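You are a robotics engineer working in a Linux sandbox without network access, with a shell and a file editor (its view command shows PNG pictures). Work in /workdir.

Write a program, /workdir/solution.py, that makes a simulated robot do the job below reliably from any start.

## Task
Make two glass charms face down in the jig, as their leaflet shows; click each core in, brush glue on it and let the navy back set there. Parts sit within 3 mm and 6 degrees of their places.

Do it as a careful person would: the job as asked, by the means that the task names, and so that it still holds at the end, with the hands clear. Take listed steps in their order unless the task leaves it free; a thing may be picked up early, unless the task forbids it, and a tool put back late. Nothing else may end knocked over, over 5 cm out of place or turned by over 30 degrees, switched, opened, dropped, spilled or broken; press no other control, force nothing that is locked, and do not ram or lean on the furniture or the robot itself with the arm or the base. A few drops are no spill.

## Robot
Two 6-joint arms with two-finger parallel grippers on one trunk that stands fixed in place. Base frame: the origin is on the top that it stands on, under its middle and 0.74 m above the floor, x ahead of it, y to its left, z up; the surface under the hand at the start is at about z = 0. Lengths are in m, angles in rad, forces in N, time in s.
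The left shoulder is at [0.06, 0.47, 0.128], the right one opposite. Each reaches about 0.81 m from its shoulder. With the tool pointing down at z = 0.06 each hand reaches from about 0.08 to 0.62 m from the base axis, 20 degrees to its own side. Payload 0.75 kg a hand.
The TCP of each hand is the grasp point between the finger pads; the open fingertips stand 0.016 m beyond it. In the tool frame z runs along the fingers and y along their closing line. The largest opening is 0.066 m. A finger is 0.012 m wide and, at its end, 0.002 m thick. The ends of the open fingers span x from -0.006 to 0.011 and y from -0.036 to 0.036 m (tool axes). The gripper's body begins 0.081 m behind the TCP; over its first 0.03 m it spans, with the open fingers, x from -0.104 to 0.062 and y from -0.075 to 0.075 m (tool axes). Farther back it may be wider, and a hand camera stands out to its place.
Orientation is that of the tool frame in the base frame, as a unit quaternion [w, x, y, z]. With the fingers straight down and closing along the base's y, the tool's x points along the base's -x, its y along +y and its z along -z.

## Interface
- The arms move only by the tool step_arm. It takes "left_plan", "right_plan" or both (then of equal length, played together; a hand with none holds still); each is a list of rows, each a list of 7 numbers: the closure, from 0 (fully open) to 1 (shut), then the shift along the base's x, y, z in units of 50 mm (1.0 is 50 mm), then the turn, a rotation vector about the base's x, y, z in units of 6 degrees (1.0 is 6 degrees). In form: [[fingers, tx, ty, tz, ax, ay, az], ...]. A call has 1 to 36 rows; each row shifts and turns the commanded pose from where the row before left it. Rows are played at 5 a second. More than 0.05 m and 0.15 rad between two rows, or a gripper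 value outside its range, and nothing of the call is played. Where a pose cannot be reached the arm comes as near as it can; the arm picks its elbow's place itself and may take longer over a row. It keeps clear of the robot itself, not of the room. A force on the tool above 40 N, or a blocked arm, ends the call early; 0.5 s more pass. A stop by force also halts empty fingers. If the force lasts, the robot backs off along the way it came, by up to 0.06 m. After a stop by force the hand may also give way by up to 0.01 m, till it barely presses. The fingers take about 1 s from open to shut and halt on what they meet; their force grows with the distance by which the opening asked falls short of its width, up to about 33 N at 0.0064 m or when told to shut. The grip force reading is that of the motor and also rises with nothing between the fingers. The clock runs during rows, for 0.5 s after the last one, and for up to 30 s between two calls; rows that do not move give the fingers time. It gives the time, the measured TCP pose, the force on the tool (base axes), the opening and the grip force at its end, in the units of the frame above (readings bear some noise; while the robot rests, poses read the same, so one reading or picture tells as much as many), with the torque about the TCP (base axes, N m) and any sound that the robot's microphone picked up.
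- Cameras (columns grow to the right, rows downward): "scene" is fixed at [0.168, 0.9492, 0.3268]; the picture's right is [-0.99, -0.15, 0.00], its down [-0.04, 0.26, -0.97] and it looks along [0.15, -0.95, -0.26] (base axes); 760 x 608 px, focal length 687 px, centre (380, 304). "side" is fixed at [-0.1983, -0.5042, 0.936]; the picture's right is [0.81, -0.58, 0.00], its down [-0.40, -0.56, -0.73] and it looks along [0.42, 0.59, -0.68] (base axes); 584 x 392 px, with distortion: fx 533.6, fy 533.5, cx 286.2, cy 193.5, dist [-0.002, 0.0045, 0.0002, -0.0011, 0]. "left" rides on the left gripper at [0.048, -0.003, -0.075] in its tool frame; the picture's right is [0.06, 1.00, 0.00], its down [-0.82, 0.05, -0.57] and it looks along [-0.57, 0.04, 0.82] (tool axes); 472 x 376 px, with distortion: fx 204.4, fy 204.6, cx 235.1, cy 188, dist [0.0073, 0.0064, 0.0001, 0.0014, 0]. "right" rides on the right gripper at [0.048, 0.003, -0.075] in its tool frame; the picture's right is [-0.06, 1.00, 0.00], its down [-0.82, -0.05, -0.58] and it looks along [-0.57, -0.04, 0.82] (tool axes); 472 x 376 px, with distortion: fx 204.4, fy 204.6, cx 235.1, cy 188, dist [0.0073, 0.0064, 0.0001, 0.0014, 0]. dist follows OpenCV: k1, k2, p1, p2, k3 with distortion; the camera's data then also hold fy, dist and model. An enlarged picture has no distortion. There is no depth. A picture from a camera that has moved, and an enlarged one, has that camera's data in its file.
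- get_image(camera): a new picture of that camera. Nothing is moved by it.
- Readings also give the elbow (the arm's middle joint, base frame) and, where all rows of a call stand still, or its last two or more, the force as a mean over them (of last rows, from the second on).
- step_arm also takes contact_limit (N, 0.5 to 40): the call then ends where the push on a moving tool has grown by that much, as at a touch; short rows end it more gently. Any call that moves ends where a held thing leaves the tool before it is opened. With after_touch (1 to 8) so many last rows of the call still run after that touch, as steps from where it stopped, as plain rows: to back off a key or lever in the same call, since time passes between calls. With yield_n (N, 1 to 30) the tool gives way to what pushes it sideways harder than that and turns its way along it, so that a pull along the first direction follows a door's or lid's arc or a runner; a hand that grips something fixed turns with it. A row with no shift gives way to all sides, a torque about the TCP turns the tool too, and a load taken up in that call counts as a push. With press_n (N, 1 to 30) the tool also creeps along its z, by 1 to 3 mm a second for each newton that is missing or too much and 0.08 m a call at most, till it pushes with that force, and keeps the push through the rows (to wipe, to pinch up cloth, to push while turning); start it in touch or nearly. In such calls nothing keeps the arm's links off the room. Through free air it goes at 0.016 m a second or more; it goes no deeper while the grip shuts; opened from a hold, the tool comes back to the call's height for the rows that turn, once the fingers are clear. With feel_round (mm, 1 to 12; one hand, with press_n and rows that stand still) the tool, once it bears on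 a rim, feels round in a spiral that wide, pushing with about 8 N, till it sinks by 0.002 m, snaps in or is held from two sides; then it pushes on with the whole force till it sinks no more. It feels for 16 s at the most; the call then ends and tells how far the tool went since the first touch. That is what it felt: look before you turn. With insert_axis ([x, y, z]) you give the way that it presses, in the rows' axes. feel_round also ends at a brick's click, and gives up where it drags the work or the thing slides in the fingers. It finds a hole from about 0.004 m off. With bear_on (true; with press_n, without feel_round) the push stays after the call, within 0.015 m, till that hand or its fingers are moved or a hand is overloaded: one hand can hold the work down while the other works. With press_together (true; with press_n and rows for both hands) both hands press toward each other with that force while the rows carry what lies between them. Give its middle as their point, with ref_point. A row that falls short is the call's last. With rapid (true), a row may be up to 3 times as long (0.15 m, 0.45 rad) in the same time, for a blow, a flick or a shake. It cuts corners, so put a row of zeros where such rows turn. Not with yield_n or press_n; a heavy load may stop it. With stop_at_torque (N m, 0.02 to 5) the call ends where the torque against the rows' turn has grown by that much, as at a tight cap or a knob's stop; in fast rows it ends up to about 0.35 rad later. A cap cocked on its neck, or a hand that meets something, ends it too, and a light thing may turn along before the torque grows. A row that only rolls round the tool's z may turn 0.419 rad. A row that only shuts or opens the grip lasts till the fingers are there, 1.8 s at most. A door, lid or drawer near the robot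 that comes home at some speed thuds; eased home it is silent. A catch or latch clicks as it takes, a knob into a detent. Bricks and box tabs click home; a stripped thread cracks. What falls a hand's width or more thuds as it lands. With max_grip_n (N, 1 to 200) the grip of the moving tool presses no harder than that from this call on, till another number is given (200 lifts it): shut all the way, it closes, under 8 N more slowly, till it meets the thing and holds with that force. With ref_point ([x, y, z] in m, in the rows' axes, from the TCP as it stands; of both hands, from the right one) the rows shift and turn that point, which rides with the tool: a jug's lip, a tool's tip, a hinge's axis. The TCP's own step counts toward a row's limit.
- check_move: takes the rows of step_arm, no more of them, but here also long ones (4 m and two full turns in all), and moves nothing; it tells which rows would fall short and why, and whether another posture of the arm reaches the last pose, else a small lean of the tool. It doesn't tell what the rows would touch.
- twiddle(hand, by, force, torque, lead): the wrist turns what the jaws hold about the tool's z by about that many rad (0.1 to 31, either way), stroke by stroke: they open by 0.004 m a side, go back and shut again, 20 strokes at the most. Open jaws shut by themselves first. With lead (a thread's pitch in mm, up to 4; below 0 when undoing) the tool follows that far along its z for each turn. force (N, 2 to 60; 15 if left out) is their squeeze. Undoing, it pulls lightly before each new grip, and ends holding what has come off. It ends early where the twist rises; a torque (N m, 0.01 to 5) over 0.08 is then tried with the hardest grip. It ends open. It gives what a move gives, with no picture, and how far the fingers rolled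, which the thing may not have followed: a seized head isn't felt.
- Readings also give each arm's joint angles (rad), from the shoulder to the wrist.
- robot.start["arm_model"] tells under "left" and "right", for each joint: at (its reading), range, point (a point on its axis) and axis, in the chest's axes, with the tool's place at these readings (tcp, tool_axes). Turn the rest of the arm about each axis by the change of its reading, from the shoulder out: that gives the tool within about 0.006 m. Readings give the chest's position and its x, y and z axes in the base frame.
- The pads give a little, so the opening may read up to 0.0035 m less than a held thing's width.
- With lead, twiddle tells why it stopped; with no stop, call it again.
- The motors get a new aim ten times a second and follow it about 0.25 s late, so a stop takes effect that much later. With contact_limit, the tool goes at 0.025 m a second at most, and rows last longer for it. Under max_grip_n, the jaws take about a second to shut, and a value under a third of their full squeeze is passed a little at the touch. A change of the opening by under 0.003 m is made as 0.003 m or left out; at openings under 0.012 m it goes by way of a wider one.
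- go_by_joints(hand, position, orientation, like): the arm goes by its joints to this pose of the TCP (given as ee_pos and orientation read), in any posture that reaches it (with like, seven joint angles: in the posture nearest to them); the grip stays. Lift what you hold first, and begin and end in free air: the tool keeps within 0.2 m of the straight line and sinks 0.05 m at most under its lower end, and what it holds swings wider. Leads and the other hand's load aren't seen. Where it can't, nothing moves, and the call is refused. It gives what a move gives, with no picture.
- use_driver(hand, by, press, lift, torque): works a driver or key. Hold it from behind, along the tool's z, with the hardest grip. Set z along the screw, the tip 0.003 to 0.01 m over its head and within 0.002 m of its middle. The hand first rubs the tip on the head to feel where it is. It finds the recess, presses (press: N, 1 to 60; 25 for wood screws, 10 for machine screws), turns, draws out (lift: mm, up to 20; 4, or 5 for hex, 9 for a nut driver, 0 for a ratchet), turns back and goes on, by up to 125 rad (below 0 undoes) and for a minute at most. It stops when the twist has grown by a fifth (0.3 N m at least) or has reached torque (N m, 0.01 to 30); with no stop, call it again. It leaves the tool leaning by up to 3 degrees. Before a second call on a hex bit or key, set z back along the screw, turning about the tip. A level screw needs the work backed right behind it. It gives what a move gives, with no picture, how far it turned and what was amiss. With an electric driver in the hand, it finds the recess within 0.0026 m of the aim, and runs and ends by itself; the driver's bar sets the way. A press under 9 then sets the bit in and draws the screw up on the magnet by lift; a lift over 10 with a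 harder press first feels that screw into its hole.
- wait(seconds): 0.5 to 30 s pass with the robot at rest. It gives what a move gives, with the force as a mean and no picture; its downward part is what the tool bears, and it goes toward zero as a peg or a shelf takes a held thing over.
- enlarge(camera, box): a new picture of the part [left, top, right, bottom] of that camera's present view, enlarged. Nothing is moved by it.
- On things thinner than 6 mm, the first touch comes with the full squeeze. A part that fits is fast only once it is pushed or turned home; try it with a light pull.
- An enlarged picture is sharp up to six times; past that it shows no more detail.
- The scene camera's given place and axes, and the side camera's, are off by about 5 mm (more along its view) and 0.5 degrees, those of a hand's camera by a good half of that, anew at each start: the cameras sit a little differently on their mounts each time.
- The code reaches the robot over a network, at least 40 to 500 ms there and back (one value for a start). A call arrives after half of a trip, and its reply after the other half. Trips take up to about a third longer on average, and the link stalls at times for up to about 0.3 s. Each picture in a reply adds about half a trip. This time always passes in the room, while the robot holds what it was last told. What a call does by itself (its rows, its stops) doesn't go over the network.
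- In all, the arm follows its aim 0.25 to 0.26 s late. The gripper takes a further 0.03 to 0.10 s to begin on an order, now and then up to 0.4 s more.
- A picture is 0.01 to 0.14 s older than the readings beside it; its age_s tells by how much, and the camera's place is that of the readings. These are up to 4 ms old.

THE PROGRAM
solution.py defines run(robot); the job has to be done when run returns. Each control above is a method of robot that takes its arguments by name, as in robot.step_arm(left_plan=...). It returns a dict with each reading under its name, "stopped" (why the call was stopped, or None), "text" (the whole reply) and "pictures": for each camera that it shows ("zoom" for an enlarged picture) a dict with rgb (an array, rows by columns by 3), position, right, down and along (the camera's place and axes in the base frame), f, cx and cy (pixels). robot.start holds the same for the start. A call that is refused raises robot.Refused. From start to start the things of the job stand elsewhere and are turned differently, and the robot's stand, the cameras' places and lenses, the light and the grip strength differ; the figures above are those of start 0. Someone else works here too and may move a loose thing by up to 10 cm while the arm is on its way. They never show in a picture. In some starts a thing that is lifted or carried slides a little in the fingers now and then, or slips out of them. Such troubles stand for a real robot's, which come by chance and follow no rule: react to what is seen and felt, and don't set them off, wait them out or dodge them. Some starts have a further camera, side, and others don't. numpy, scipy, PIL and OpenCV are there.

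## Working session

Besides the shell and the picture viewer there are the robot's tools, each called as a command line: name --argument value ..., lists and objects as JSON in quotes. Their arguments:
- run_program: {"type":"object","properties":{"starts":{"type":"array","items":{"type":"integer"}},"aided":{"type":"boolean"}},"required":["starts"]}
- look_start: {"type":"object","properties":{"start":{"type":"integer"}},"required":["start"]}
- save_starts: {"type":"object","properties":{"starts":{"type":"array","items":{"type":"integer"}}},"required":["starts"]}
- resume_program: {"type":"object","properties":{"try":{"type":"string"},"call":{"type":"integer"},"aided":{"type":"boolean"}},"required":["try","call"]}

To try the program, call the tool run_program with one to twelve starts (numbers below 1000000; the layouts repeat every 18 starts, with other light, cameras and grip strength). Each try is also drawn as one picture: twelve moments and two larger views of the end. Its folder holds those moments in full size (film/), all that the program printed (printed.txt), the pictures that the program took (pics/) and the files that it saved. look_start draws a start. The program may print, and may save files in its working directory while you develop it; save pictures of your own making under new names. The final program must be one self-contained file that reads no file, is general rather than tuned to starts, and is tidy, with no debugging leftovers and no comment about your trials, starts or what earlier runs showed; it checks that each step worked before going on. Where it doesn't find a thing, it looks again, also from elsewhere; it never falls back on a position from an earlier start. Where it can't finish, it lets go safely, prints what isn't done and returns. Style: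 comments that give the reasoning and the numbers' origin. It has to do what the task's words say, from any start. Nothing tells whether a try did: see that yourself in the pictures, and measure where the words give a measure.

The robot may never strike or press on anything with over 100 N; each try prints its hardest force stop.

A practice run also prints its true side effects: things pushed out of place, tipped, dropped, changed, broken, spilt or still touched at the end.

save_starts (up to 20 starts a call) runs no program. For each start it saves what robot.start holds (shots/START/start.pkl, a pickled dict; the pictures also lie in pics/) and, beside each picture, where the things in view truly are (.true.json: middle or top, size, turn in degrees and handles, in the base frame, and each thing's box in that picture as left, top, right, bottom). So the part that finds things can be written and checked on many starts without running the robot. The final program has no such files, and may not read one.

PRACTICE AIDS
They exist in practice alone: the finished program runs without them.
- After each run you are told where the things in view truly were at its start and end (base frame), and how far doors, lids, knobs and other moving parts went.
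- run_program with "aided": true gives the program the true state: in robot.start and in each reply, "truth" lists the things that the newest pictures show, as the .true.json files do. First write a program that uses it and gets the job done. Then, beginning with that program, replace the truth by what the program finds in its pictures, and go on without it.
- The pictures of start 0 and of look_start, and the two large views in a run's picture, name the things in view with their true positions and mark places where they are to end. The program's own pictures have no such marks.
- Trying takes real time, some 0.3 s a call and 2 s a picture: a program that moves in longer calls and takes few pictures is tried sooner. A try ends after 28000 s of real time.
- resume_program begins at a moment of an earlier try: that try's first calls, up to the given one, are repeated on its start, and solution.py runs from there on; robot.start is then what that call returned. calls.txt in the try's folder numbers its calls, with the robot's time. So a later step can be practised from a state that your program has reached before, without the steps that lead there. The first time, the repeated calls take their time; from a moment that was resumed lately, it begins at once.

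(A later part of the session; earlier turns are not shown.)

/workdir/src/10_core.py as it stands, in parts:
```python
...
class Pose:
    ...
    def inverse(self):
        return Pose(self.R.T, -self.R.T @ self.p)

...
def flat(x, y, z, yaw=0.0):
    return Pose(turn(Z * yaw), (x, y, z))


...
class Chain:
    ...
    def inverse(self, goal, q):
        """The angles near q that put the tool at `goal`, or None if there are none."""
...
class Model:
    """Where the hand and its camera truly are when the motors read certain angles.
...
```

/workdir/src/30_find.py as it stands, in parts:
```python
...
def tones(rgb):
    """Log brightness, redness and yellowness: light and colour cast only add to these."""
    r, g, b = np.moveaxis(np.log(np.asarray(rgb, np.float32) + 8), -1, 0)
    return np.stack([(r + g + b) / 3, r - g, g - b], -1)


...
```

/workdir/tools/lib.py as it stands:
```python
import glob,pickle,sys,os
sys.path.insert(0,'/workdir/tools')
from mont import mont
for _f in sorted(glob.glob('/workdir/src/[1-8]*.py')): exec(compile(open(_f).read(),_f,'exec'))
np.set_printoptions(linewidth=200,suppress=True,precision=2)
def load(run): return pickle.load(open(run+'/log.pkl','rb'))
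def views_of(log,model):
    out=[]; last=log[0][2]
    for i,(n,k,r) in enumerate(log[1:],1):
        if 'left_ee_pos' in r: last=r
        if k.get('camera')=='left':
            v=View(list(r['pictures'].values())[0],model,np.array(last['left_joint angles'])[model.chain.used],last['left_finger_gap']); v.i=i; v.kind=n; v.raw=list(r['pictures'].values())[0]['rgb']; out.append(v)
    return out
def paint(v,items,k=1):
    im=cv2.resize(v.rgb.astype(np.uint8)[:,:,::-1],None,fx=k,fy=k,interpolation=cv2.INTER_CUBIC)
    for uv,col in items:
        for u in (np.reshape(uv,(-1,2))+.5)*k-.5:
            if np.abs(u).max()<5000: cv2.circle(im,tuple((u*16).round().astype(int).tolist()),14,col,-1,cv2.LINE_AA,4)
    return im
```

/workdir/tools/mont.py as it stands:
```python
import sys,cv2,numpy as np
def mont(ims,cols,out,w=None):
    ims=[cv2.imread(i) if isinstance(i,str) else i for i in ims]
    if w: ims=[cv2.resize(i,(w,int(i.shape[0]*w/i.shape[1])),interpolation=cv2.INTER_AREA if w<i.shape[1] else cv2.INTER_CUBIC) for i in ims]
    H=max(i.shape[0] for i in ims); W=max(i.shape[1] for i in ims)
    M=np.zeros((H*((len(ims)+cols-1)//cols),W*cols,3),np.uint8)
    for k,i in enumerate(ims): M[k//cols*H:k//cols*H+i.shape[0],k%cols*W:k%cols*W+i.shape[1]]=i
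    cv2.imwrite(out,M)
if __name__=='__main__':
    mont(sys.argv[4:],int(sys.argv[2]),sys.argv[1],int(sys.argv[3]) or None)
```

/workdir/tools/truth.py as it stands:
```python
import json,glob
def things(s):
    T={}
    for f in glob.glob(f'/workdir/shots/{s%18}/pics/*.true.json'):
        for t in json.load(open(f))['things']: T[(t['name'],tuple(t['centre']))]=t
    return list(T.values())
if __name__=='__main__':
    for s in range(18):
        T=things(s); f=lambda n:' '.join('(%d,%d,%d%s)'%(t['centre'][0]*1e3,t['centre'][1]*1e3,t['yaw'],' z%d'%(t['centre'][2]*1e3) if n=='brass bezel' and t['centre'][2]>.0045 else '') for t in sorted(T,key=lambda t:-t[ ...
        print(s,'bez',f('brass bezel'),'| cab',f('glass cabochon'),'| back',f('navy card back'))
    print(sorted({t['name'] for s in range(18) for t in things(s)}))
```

```bash
cd /workdir && python tools/truth.py && ls runs/007_start6/pics | head -50 && cat shots/0/pics/000_scene.true.json | head -c 2500
```

```text
0 bez (447,153,99) (192,97,159) | cab (224,382,-82) (330,-83,-93) | back (384,333,-82) (485,-20,-93)
1 bez (409,140,-16) (167,-104,-29) | cab (272,449,-118) (283,-77,-89) | back (374,316,-118) (433,-4,-89)
2 bez (177,315,99 z6) (200,1,162) | cab (215,418,-83) (304,-28,-93) | back (375,368,-83) (459,35,-93)
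3 bez (108,164,-178) (411,147,-1) | cab (207,392,-69) (235,-88,-74) | back (374,381,-69) (362,21,-74)
4 bez (219,258,138 z6) (441,119,-45) | cab (237,388,-72) (311,-63,-89) | back (403,367,-72) (462,10,-89)
5 bez (169,304,74 z8) (387,141,-44) | cab (226,405,-103) (229,-65,-96) | back (358,302,-103) (387,-11,-96)
6 bez (405,185,-65) (379,-65,-175 z8) | cab (187,374,-88) (180,-86,-80) | back (341,309,-88) (318,9,-80)
7 bez (403,253,-39) (284,-33,48 z12) | cab (202,436,-87) (194,-42,-109) | back (357,373,-87) (361,-26,-109)
8 bez (463,216,-27) (267,132,-153) | cab (276,457,-111) (228,-57,-95) | back (393,337,-111) (386,0,-95)
9 bez (200,191,62) (415,97,91) | cab (170,351,-77) (235,-80,-83) | back (334,316,-77) (378,8,-83)
10 bez (144,102,92) (408,92,-137) | cab (212,450,-88) (250,-80,-90) | back (366,385,-88) (402,-10,-90)
11 bez (248,277,-47) (385,131,32) | cab (247,465,-100) (241,-89,-90) | back (383,369,-100) (393,-20,-90)
12 bez (375,475,80) (152,-32,145) | cab (253,374,-84) (253,-93,-91) | back (412,321,-84) (406,-24,-91)
13 bez (389,154,173) (141,134,-50) | cab (241,447,-100) (125,-70,-90) | back (379,352,-100) (278,-2,-90)
14 bez (375,203,178) (200,145,-145) | cab (161,360,-78) (208,-86,-86) | back (324,324,-78) (355,-6,-86)
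15 bez (148,194,-136) (417,176,149) | cab (220,432,-110) (228,-63,-100) | back (338,314,-110) (390,-20,-100)
16 bez (233,377,33 z12) (392,30,-95 z9) | cab (208,458,-102) (250,-94,-87) | back (343,359,-102) (399,-17,-87)
17 bez (118,194,43) (403,135,-157) | cab (208,437,-81) (268,-91,-88) | back (369,393,-81) (417,-16,-88)
['album back cover', 'album front cover', 'album leaflet', 'album page', 'brass bezel', 'brush glue', 'charm leaflet', 'glass cabochon', 'inked core', 'left layer board', 'navy card back', 'nut board', 'page board', 'picture disc', 'right layer board', 'sample charm', 'spine strap']
000_left.json
000_left.png
000_right.json
000_right.png
000_scene.json
000_scene.png
000_side.json
000_side.png
001_zoom.json
001_zoom.png
002_zoom.json
002_zoom.png
003_zoom.json
003_zoom.png
004_zoom.json
004_zoom.png
005_zoom.json
005_zoom.png
006_zoom.json
006_zoom.png
007_zoom.json
007_zoom.png
008_zoom.json
008_zoom.png
009_zoom.json
009_zoom.png
013_left.json
013_left.png
014_zoom.json
014_zoom.png
019_left.json
019_left.png
020_zoom.json
020_zoom.png
025_left.json
025_left.png
026_zoom.json
026_zoom.png
{"time_s": 0.0, "things": [{"name": "brass bezel", "centre": [0.447, 0.153, 0.004], "size": [0.043, 0.062, 0.008], "yaw": 99.0, "tilt": 0, "foot_top_z": [0.0, 0.008], "box": [229, 373, 278, 391]}, {"name": "glass cabochon", "centre": [0.224, 0.382, 0.018], "size": [0.038, 0.038, 0.007], "yaw": -82.0, "tilt": 0, "foot_top_z": [0.014, 0.021], "box": [386, 461, 428, 484]}, {"name": "picture disc", "centre": [0.313, 0.324, 0.019], "size": [0.038, 0.038, 0.001], "yaw": -82.0, "tilt": 0, "foot_top_z": [0.018, 0.019], "box": [307, 429, 345, 447]}, {"name": "navy card back", "centre": [0.384, 0.333, 0.019], "size": [0.038, 0.038, 0.001], "yaw": -82.0, "tilt": 0, "foot_top_z":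 [0.018, 0.019], "box": [235, 429, 274, 447]}, {"name": "brass bezel", "centre": [0.192, 0.097, 0.004], "size": [0.043, 0.062, 0.008], "yaw": 159.0, "tilt": 0, "foot_top_z": [0.0, 0.008], "box": [436, 367, 470, 389]}, {"name": "glass cabochon", "centre": [0.33, -0.083, 0.018], "size": [0.038, 0.038, 0.007], "yaw": -93.0, "tilt": 0, "foot_top_z": [0.014, 0.021], "box": [361, 317, 385, 326]}, {"name": "picture disc", "centre": [0.413, -0.017, 0.019], "size": [0.038, 0.038, 0.001], "yaw": -93.0, "tilt": 0, "foot_top_z": [0.018, 0.019], "box": [299, 328, 324, 337]}, {"name": "navy card back", "centre": [0.485, -0.02, 0.019], "size": [0.038, 0.038, 0.001], "yaw": -93.0, "tilt": 0, "foot_top_z": [0.018, 0.019], "box": [253, 326, 278, 334]}, {"name": "inked core", "centre": [0.303, 0.393, 0.02], "size": [0.038, 0.038, 0.003], "yaw": -82.0, "tilt": 0, "foot_top_z": [0.018, 0.021], "box": [298, 460, 340, 484]}, {"name": "inked core", "centre": [0.41, -0.087, 0.02], "size": [0.038, 0.038, 0.003], "yaw": -93.0, "tilt": 0, "foot_top_z": [0.018, 0.021], "box": [312, 315, 336, 323]}, {"name": "album page", "centre": [0.425, -0.463, 0.017], "size": [0.058, 0.1, 0.002], "yaw": -90.0, "tilt": 0, "foot_top_z": [0.016, 0.019], "box": [332, 266, 383, 274]}, {"name": "album page", "centre": [0.425, -0.551, 0.017], "size": [0.058, 0.1, 0.002], "yaw": -90.0, "tilt": 0, "foot_top_z": [0.016, 0.019], "box": [340, 258, 388, 266]}, {"name": "album front cover", "centre": [0.425, -0.375, 0.018], "size": [0.058, 0.1, 0.003], "yaw": -90.0, "tilt": 0, "foot_top_z": [0.016, 0.019], "box": [322, 275, 376, 284]}, {"name": "page board", "centre": [0.425, -0.375, 0.008], "size": [0.44, 0.1, 0.016], "yaw": -90.0, "tilt": 0, "foot_top_z": [0.0, 0.016], "box": [296, 263, 389, 319]}, {"name": "nut board", "centre":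 [0.295, -0.525, 0
```

View /workdir/start0/pics/000_scene.png

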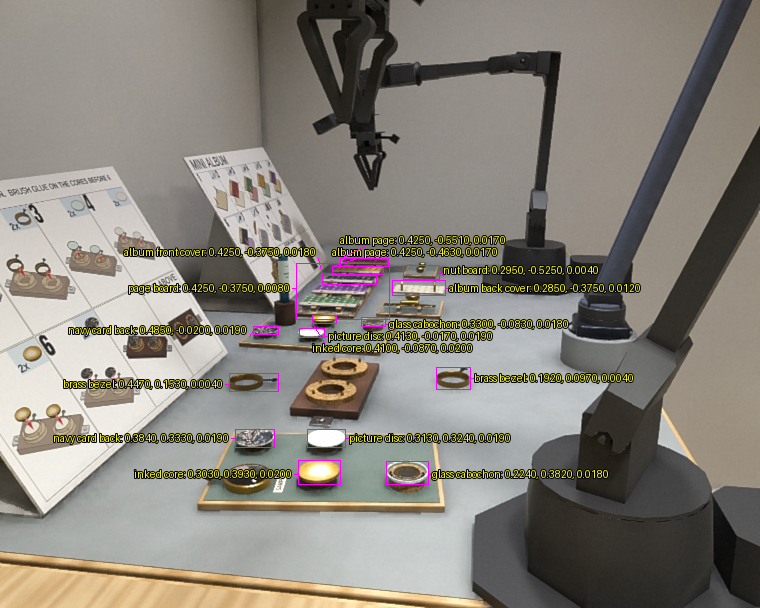

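View /workdir/view/a.png

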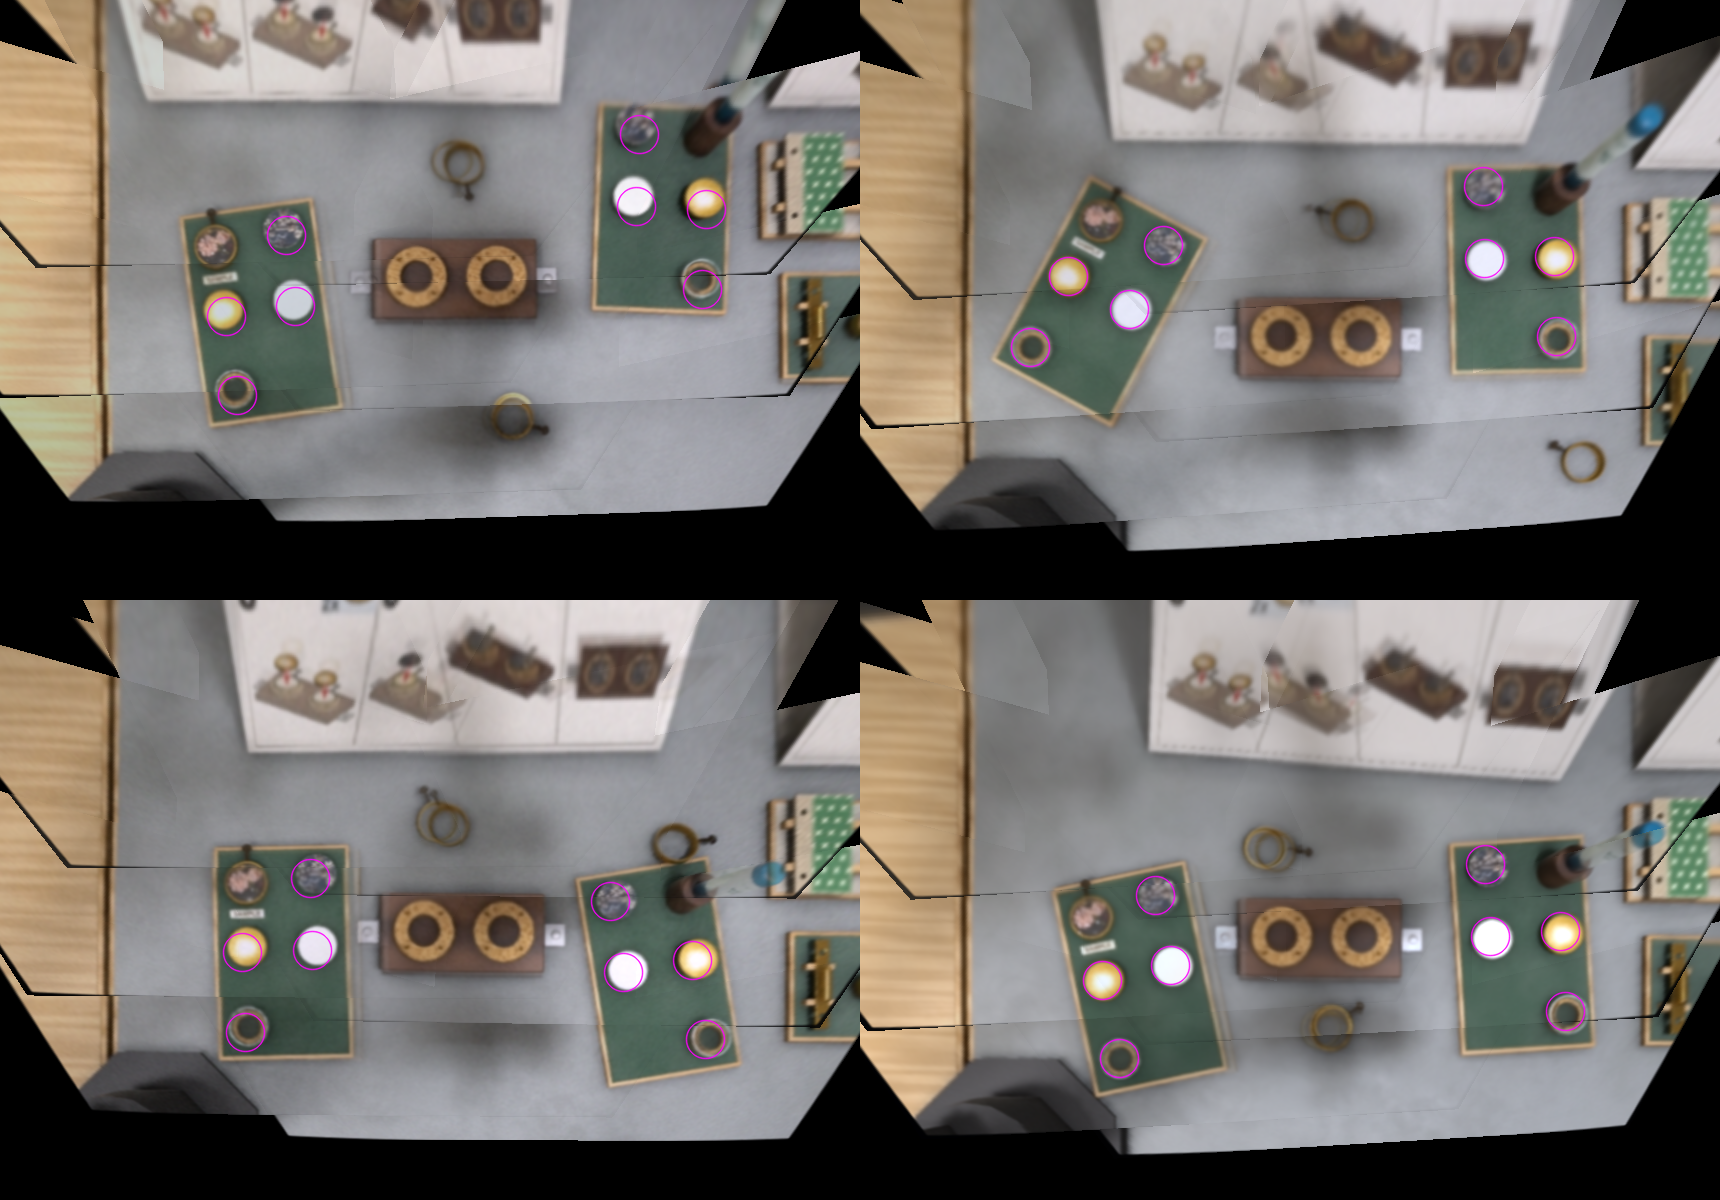

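```bash
cd /workdir && ls runs/007_start6/pics/*.png | wc -l; python tools/mont.py view/b.png 4 440 runs/007_start6/pics/00[1-9]_zoom.png runs/007_start6/pics/0[1-2]*_zoom.png; cat runs/007_start6/calls.txt | head -40; cat tools/dims.py; cat tools/cal2.py
```

```text
19
1 0.1 s enlarge
2 0.4 s enlarge
3 0.7 s enlarge
4 0.9 s enlarge
5 1.2 s enlarge
6 1.4 s enlarge
7 1.7 s enlarge
8 2.0 s enlarge
9 2.2 s enlarge
10 4.9 s step_arm
11 7.1 s step_arm
12 7.3 s get_image
13 7.5 s enlarge
14 9.4 s step_arm
15 12.0 s step_arm
16 14.1 s step_arm
17 14.3 s get_image
18 14.6 s enlarge
19 16.3 s step_arm
20 18.8 s step_arm
21 20.9 s step_arm
22 21.0 s get_image
23 21.3 s enlarge
24 23.1 s step_arm
from lib import *
runs=['008_start0','008_start1','008_start6','008_start14','009_start0','009_start6']; S=[]
for run in runs:
    log=load('runs/'+run); M=Model(log[0][2]); V={v.i:v for v in views_of(log,M)}
    cal=pickle.load(open(f'view/cal_{run}.pkl','rb')); JV=[V[c[0]] for c in cal]; C=[Pose(c[4],c[5]) for c in cal]
    ms=[Matches(v,c,jig_outline(c.p),2.5) for v,c in zip(JV,C)]
    jig=lambda x:flat(.31+x[11],.17+x[12],0,x[13])
    f=lambda x:np.concatenate([m.misfit(jig(x).inverse()@M.camera(m.view.q,x)) for m in ms])
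    sg=np.r_[Model.SPREAD,.05,.05,.1]; x,_=least_squares(f,sg,8); x,_=least_squares(f,sg,.6,x); M.errors=x[:11]
    FV=[v for v in V.values() if v.kind=='enlarge' and v not in JV and v.gap>.015] or JV[:6]
    print(run,x*1e3,np.median(np.abs(f(x))).round(2)); S.append([M,JV,FV,x,log])
pickle.dump([s[3] for s in S],open('view/x0.pkl','wb'))
ims=[paint(v,[(v.pixels(M.mount(),finger_outline(v.gap).points),(255,0,255))]) for M,JV,FV,x,log in S[2:] for v in FV[:3]]
mont(ims,4,'view/a.png')
FINGER.update(xa=8,xb=-2.5,dy=.05,dx=-.5)
fk=list(FINGER); jk=['R','Rz','r','rz','a','b','h']; F0=dict(FINGER); J0=dict(JIG)
fs=np.array([3,3,3,3,1,1,.2,.2,.2,.2]); js=np.array([.5,.5,.5,.5,.5,.5,.5])
def setd(x):
    FINGER.update({k:F0[k]+x[i] for i,k in enumerate(fk)}); JIG.update({k:J0[k]+x[10+i] for i,k in enumerate(jk)})
x=np.r_[np.zeros(17),np.concatenate([s[3] for s in S])]; sg=np.r_[fs,js,np.tile(np.r_[Model.SPREAD,.05,.05,.1],len(S))]
jig=lambda y:flat(.31+y[11],.17+y[12],0,y[13])
def sens(fn,keys,D,m):
    # how each matched point moves with each dimension
    o=fn(); idx=np.linalg.norm(m.points[:,None]-o.points[None],axis=2).argmin(1); out=[]
    for k in keys:
        D[k]+=1e-4; o2=fn(); D[k]-=1e-4; out.append((o2.points[idx]-o.points[idx])/1e-4 if len(o2)==len(o) else 0*m.points)
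    return np.array(out)
for reach,soft in((14,4),(6,1.5),(3,.5),(2.5,.4)):
    setd(x); obs=[]; x0=x.copy()
    for j,(M,JV,FV,_,log) in enumerate(S):
        y=x[17+14*j:][:14]; M.errors=y[:11]
        for v in JV:
            c=jig(y).inverse()@v.camera; m=Matches(v,c,jig_outline(c.p),3); obs.append((j,m,sens(lambda:jig_outline(c.p),jk,JIG,m),1))
        for v in FV:
            m=Matches(v,M.mount(),finger_outline(v.gap),reach,False); obs.append((j,m,sens(lambda:finger_outline(v.gap),fk,FINGER,m),0))
    cache={}
    def f(x):
        o=[]
        for n,(j,m,D,isj) in enumerate(obs):
            y=x[17+14*j:][:14]; M=S[j][0]; d=(x-x0)[10:17] if isj else (x-x0)[:10]; key=(n,y.tobytes(),d.tobytes())
            if key not in cache:
                c=jig(y).inverse()@M.camera(m.view.q,y) if isj else M.mount(y)
                cache[key]=((m.view.pixels(c,m.points+np.tensordot(d,D,1))-m.uv)*m.normals).sum(1)*(.35 if isj else 1)
            o.append(cache[key])
        return np.concatenate(o)
    x,C=least_squares(f,sg,soft,x,3); setd(x)
    print({k:round(v,3) for k,v in FINGER.items()},{k:round(v,2) for k,v in JIG.items()})
for j,s in enumerate(S):
    y=x[17+14*j:][:14]; s[0].errors=y[:11]
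    print(runs[j],y*1e3,'jig',np.median(np.abs(np.concatenate([m.misfit(jig(y).inverse()@m.view.camera) for jj,m,D,isj in obs if jj==j and isj]))).round(2),'fing',np.median(np.abs(np.concatenate([m.misfit(s[0].mount()) for jj,m,D,isj in obs if jj==j and not isj]))).round(2))
print(np.sqrt(np.diag(C))[:17])
ims=[paint(v,[(v.pixels(M.mount(),finger_outline(v.gap).points),(255,0,255))]) for M,JV,FV,x,log in S[4:] for v in FV[:3]]
mont(ims,3,'view/a.png')
for M,JV,FV,_,log in S[4:]:
    for i,(n,k,r) in enumerate(log):
        if k.get('camera')=='scene':
            r=log[i-1][2]; P=Pose(Rotation.from_quat(np.roll(r['left_orientation'],-1)).as_matrix(),r['left_ee_pos']); q=M.chain.inverse(P,np.array(r['left_joint angles'])[M.chain.used]); H=M.hand(q)
            print('touch',r['left_contact_force'][2],np.array([(H@finger_corners(s,r['left_finger_gap'])[1:3])[:,2] for s in(-1,1)]).ravel()*1e3,'z axis',H.R[:,2], 'x axis z',H.R[2,0].round(3))
import sys; sys.path.insert(0,'tools')
from meas import *; from kin import *
np.set_printoptions(linewidth=200,suppress=True,precision=2)
P=np.concatenate([circle([0,y,.02],.03,8)[0] for y in(-.04,.04)]+[np.array([[a,b,.012] for a in(-.04,.04) for b in(-.08,.08)])])
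def frames(K,q):
    R=np.eye(3); t=np.zeros(3); A=[];Q=[]
    for i in range(6):
        A.append(R@K.ax[i]); Q.append(R@K.pt[i]+t); Ri=rodr(K.ax[i],q[i]-K.at[i]); t=t+R@(K.pt[i]-Ri@K.pt[i]); R=R@Ri
    return np.array(A),np.array(Q),R@K.tcp+t,R@K.R
def grav(K,q):
    A,Q,p,R=frames(K,q); C=[(Q[1]+Q[2])/2,(Q[2]+Q[3])/2,(Q[3]+Q[4])/2,(Q[4]+Q[5])/2,p-R[:,2]*.10]; m=[.8,.35,.4,.12,.8]; tau=np.zeros(6)
    for i in range(1,6):
        for j in range(i-1,5): tau[i]+=A[i]@np.cross(C[j]-Q[i],[0,0,-9.81*m[j]])
    return tau
def gn(f,n):
    y=np.zeros(n)
    for it in range(8):
        r=f(y); J=np.stack([(f(y+1e-3*e)-r)/1e-3 for e in np.eye(n)],1); w=np.ones(len(r)) if it<2 else (1+(r/1.)**2)**-.25
        y=y-np.linalg.lstsq(J*w[:,None],r*w,rcond=None)[0]
    return y
for s in sys.argv[1:]:
    log=load('runs/008_start'+s); K=Kin(log[0][2]); data=pickle.load(open(f'view/cal{s}.pkl','rb'))
    cm=commands(log); M=[]
    for i,q,r,p,R,t in data:
        pe,Re=K.fk(q); M.append((Re.T@(p['position']-pe),Re.T@camR(p)))
    mt=np.mean([m[0] for m in M],0); mR=Rot.from_matrix([m[1] for m in M]).mean().as_matrix()
    print('start',s,'mount',mt*1e3,np.std([m[0] for m in M],0)*1e3)
    G=[grav(K,d[1]) for d in data]; DQ=[]
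    for i,q,r,p,R,t in data:
        c=[c for c in cm if c[2] is r or c[2]['time']==r['time']][0]; DQ.append(K.ik(c[0],c[1],q)-q)
    def pred(x,k):
        i,q,r,p,R,t=data[k]; dq=x[9:15]*.01+x[15:21]*.01*G[k]+x[21:27]*.01*np.tanh(G[k]/.05)+x[27:33]*.01*np.tanh(DQ[k]/.002)
        pe,Re=K.fk(q+dq); Rc=Re@Rot.from_rotvec(x[3:6]*.01).as_matrix()@mR; tc=pe+Re@(mt+x[6:9]*1e-3)
        B=Rot.from_rotvec([x[33]*.01,x[34]*.01,x[2]*.01]).as_matrix()
        return B.T@Rc,B.T@(tc-[.31+x[0]*1e-3,.17+x[1]*1e-3,x[35]*1e-3])
    def res(y,idx,full=False):
        x=np.zeros(36); x[idx]=y; o=[]
        for k,(i,q,r,p,R,t) in enumerate(data):
            o.append((project(p,*pred(x,k),P)-project(p,R,t,P)))
        if full: return np.array(o),x
        return np.r_[np.ravel(o),y*.3]
    for name,idx in(('mount',range(9)),('+off',list(range(9))+[10,11,12,13]),('+sag',list(range(9))+[10,11,12,13,16,17,18,19]),('+play',list(range(9))+[10,11,12,13,16,17,18,19,24,25]),('+dir',list(range(9))+[10,11,12,13,16,17,18,19,24,25,27,28,29,30,31,32]),('+base',list(range(9))+[10,11,12,13,16,17,18,19,24,25,27,28,29,30,31,32,33,34,35])):
        idx=list(idx); y=gn(lambda y:res(y,idx),len(idx)); o,x=res(y,idx,True)
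        e=np.sqrt((o**2).sum(2).mean(1)); print(name,'median px',np.median(e).round(2),'max',e.max().round(1),'jig',x[:3],'mount',x[3:9],'off',x[9:15],'sag',x[15:21],'play',x[21:27],'dir',x[27:33],x[33:])
    print(e)
```

View /workdir/view/b.png

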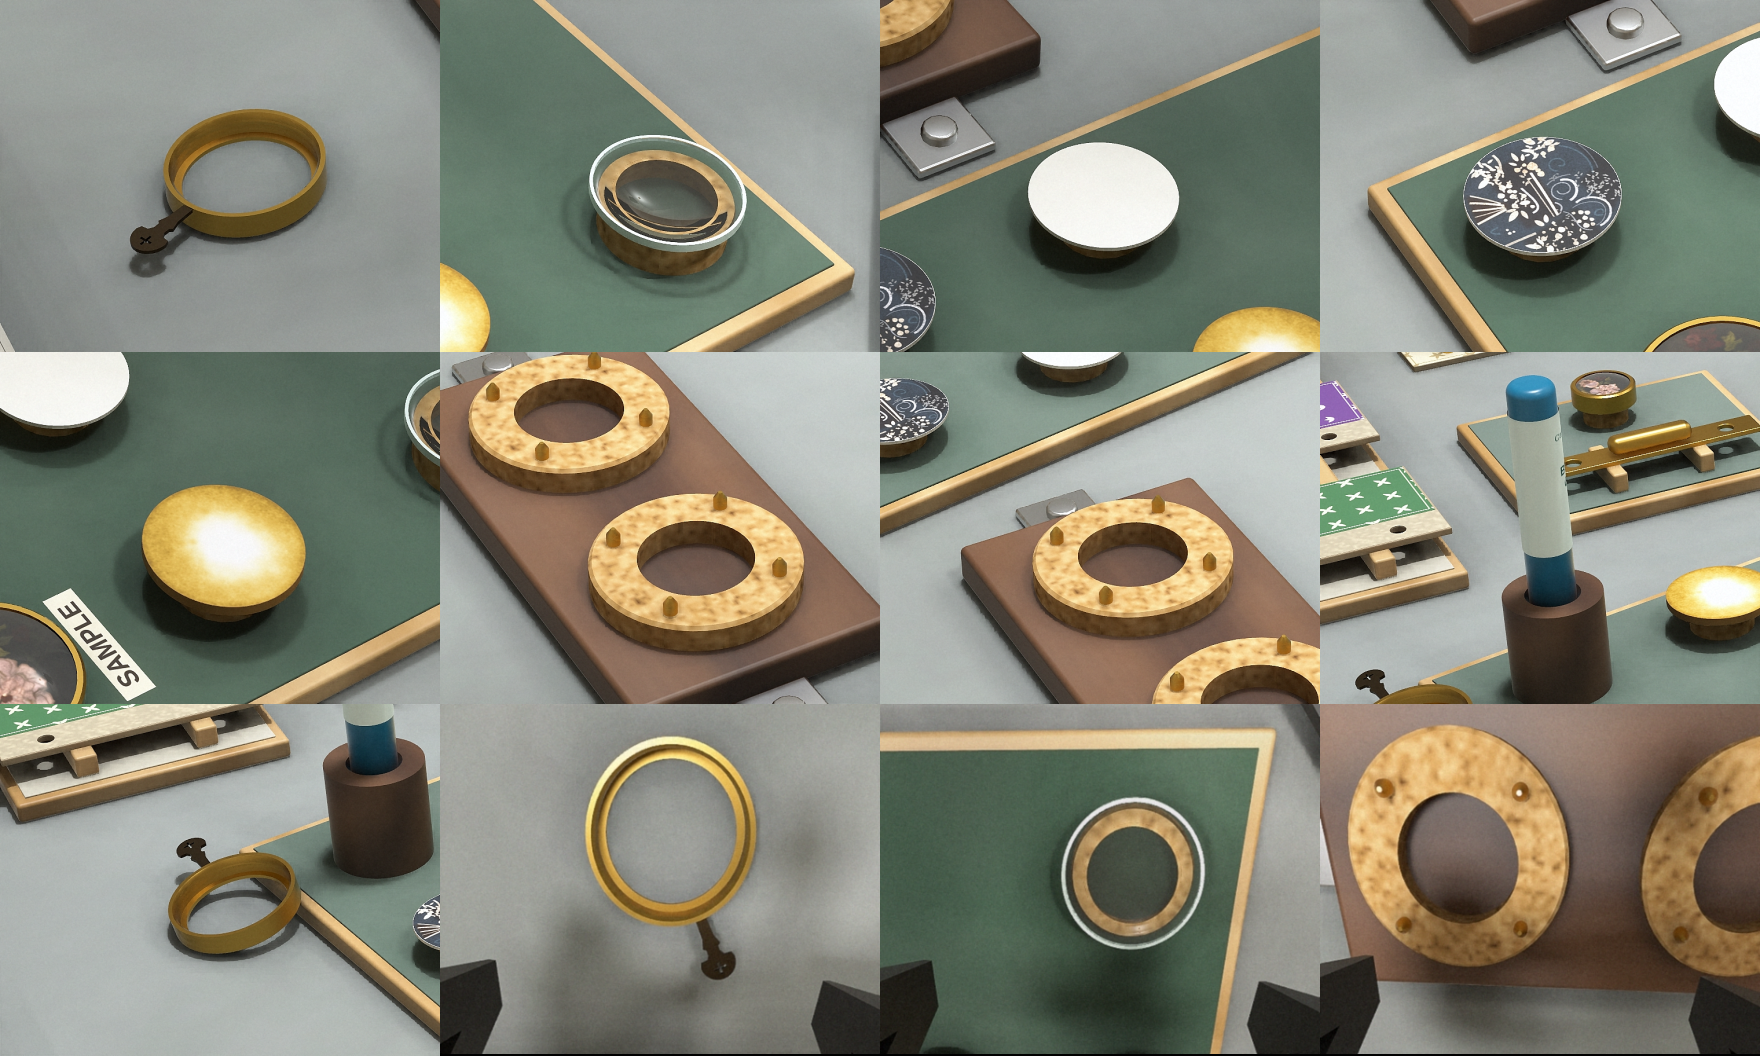

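```bash
cd /workdir && python -c "import cv2,scipy,numpy;print(cv2.__version__,scipy.__version__,numpy.__version__)" && cat > tools/t2.py <<'E'
from lib import *
from truth import things
runs=['008_start0','008_start1','008_start6','008_start14']; X0=pickle.load(open('view/x0.pkl','rb'))
for run,x in zip(runs,X0):
    log=load('runs/'+run); M=Model(log[0][2]); M.errors=x[:11]; V=[v for v in views_of(log,M) if v.kind=='get_image']
    m=Map(V,.019,(0.02,-.24),(.62,.62),.001); J=flat(.31+x[11],.17+x[12],0,x[13]); L=J.inverse()@m.points
    tab=np.median(m.tones[(abs(L[...,0]+.08)<.02)&(abs(L[...,1])<.08)],0); T=m.tones-tab
    rn=np.hypot(L[...,0],abs(L[...,1])-.04)
    o={'brown':(abs(L[...,0])<.035)&(abs(L[...,1])<.075)&(rn>.034),'cork':(rn>.019)&(rn<.027),'hole':rn<.013,'leaf':(m.points[...,0]>.55)&(abs(m.points[...,1]-.15)<.1)&m.seen}
    for t in things(int(run.split('start')[1])):
        r=np.hypot(*(m.points[...,:2]-t['centre'][:2]).transpose(2,0,1))
        if t['size'][0]==.038 or t['name']=='sample charm': o[t['name'][:6]]=o.get(t['name'][:6],False)|(r<.014)
        if t['name']=='left layer board': o['green']=r<.012
    print(run,tab,{k:np.mean(T[v],0).round(2).tolist() for k,v in o.items()})
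m=log[0][2]['arm_model']['left']; print(m)
E
PYTHONPATH=tools python tools/t2.py | sed 's/0000[0-9]*//g; s/9999[0-9]*//g'
```

```text
4.12.0 1.16.1 2.3.5Traceback (most recent call last):
  File "/workdir/tools/t2.py", line 1, in <module>
    from lib import *
  File "/workdir/tools/lib.py", line 3, in <module>
    from mont import mont
  File "/workdir/tools/mont.py", line 1, in <module>
    import sys,cv2,numpy as np
ModuleNotFoundError: No module named 'cv2'
```

```bash
cd /workdir && echo $PYTHONPATH; python tools/t2.py | sed 's/0000[0-9]*//g; s/9999[0-9]*//g'
```

```text
008_start0 [-0.07  0.02  0.01] {'brown': [-0.6, 0.28, 0.15], 'cork': [-0.1, 0.27, 0.43], 'hole': [-0.74, 0.23, 0.1], 'leaf': [0.07, 0.1, 0.07], 'glass ': [-0.41, 0.00, 0.15], 'pictur': [0.40, -0.01, 0.00], 'navy c': [-0.3, 0.0, -0.01], 'inked ': [0.14, 0.07, 0.31]}
008_start1 [-0.17  0.    0.06] {'brown': [-0.41, 0.25, 0.14], 'cork': [0.03, 0.23, 0.40], 'hole': [-0.62, 0.21, 0.10], 'leaf': [0.20, 0.07, 0.05], 'glass ': [-0.34, 0.01, 0.18], 'pictur': [0.67, -0.00, -0.05], 'navy c': [-0.05, 0.01, -0.03], 'inked ': [0.47, 0.07, 0.23], 'green': [-0.40, -0.21, 0.15]}
008_start6 [-0.14 -0.    0.05] {'brown': [-0.51, 0.25, 0.15], 'cork': [-0.03, 0.25, 0.41], 'hole': [-0.75, 0.21, 0.10], 'leaf': [0.25, 0.07, 0.05], 'glass ': [-0.41, 0.01, 0.15], 'pictur': [0.62, 0.01, -0.02], 'navy c': [-0.15, 0.00, -0.03], 'inked ': [0.46, 0.07, 0.23]}
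008_start14 [-0.23  0.06  0.1 ] {'brown': [-0.37, 0.23, 0.12], 'cork': [0.07, 0.25, 0.40], 'hole': [-0.57, 0.20, 0.09], 'leaf': [0.43, 0.03, 0.01], 'glass ': [-0.33, 0.00, 0.15], 'pictur': [0.81, -0.00, -0.00], 'navy c': [-0.00, 0.02, -0.03], 'inked ': [0.62, 0.07, 0.25], 'sample': [-0.0, 0.15, 0.15]}
{'at': [0.23178, -0.3845, 0.0, 1.62525, 0.0, 1.90677, 0.2337], 'range': [[-3.05433, 3.05433], [-1.81514, 1.22173], [0.0, 0.0], [0.03491, 3.10669], [-3.05433, 3.05433], [-1.8326, 2.19911], [-3.05433, 3.05433]], 'point': [[0.06, 0.47, -0.048], [0.06, 0.47, 0.0], [0.06, 0.47, 0.0], [0.0042, 0.4832, 0.3005], [0.1883, 0.4397, 0.3653], [0.2804, 0.418, 0.3977], [0.2798, 0.4181, 0.293]], 'axis': [[0.0, 0.0, -1.0], [0.2297, 0.9733, 0.0], [0.0, 0.0, 0.0], [0.2297, 0.9733, 0.0], [-0.9207, 0.2173, -0.3242], [0.2297, 0.9733, 0.0], [0.0056, -0.0013, 1.0]], 'slides': [False, False, False, False, False, False, False], 'tcp': [0.2794, 0.4182, 0.198], 'tool_axes': [[-1.0, -0.0027, 0.0048], [-0.0027, 1.0, 0.0013], [-0.0048, 0.0013, -1.0]]}
```

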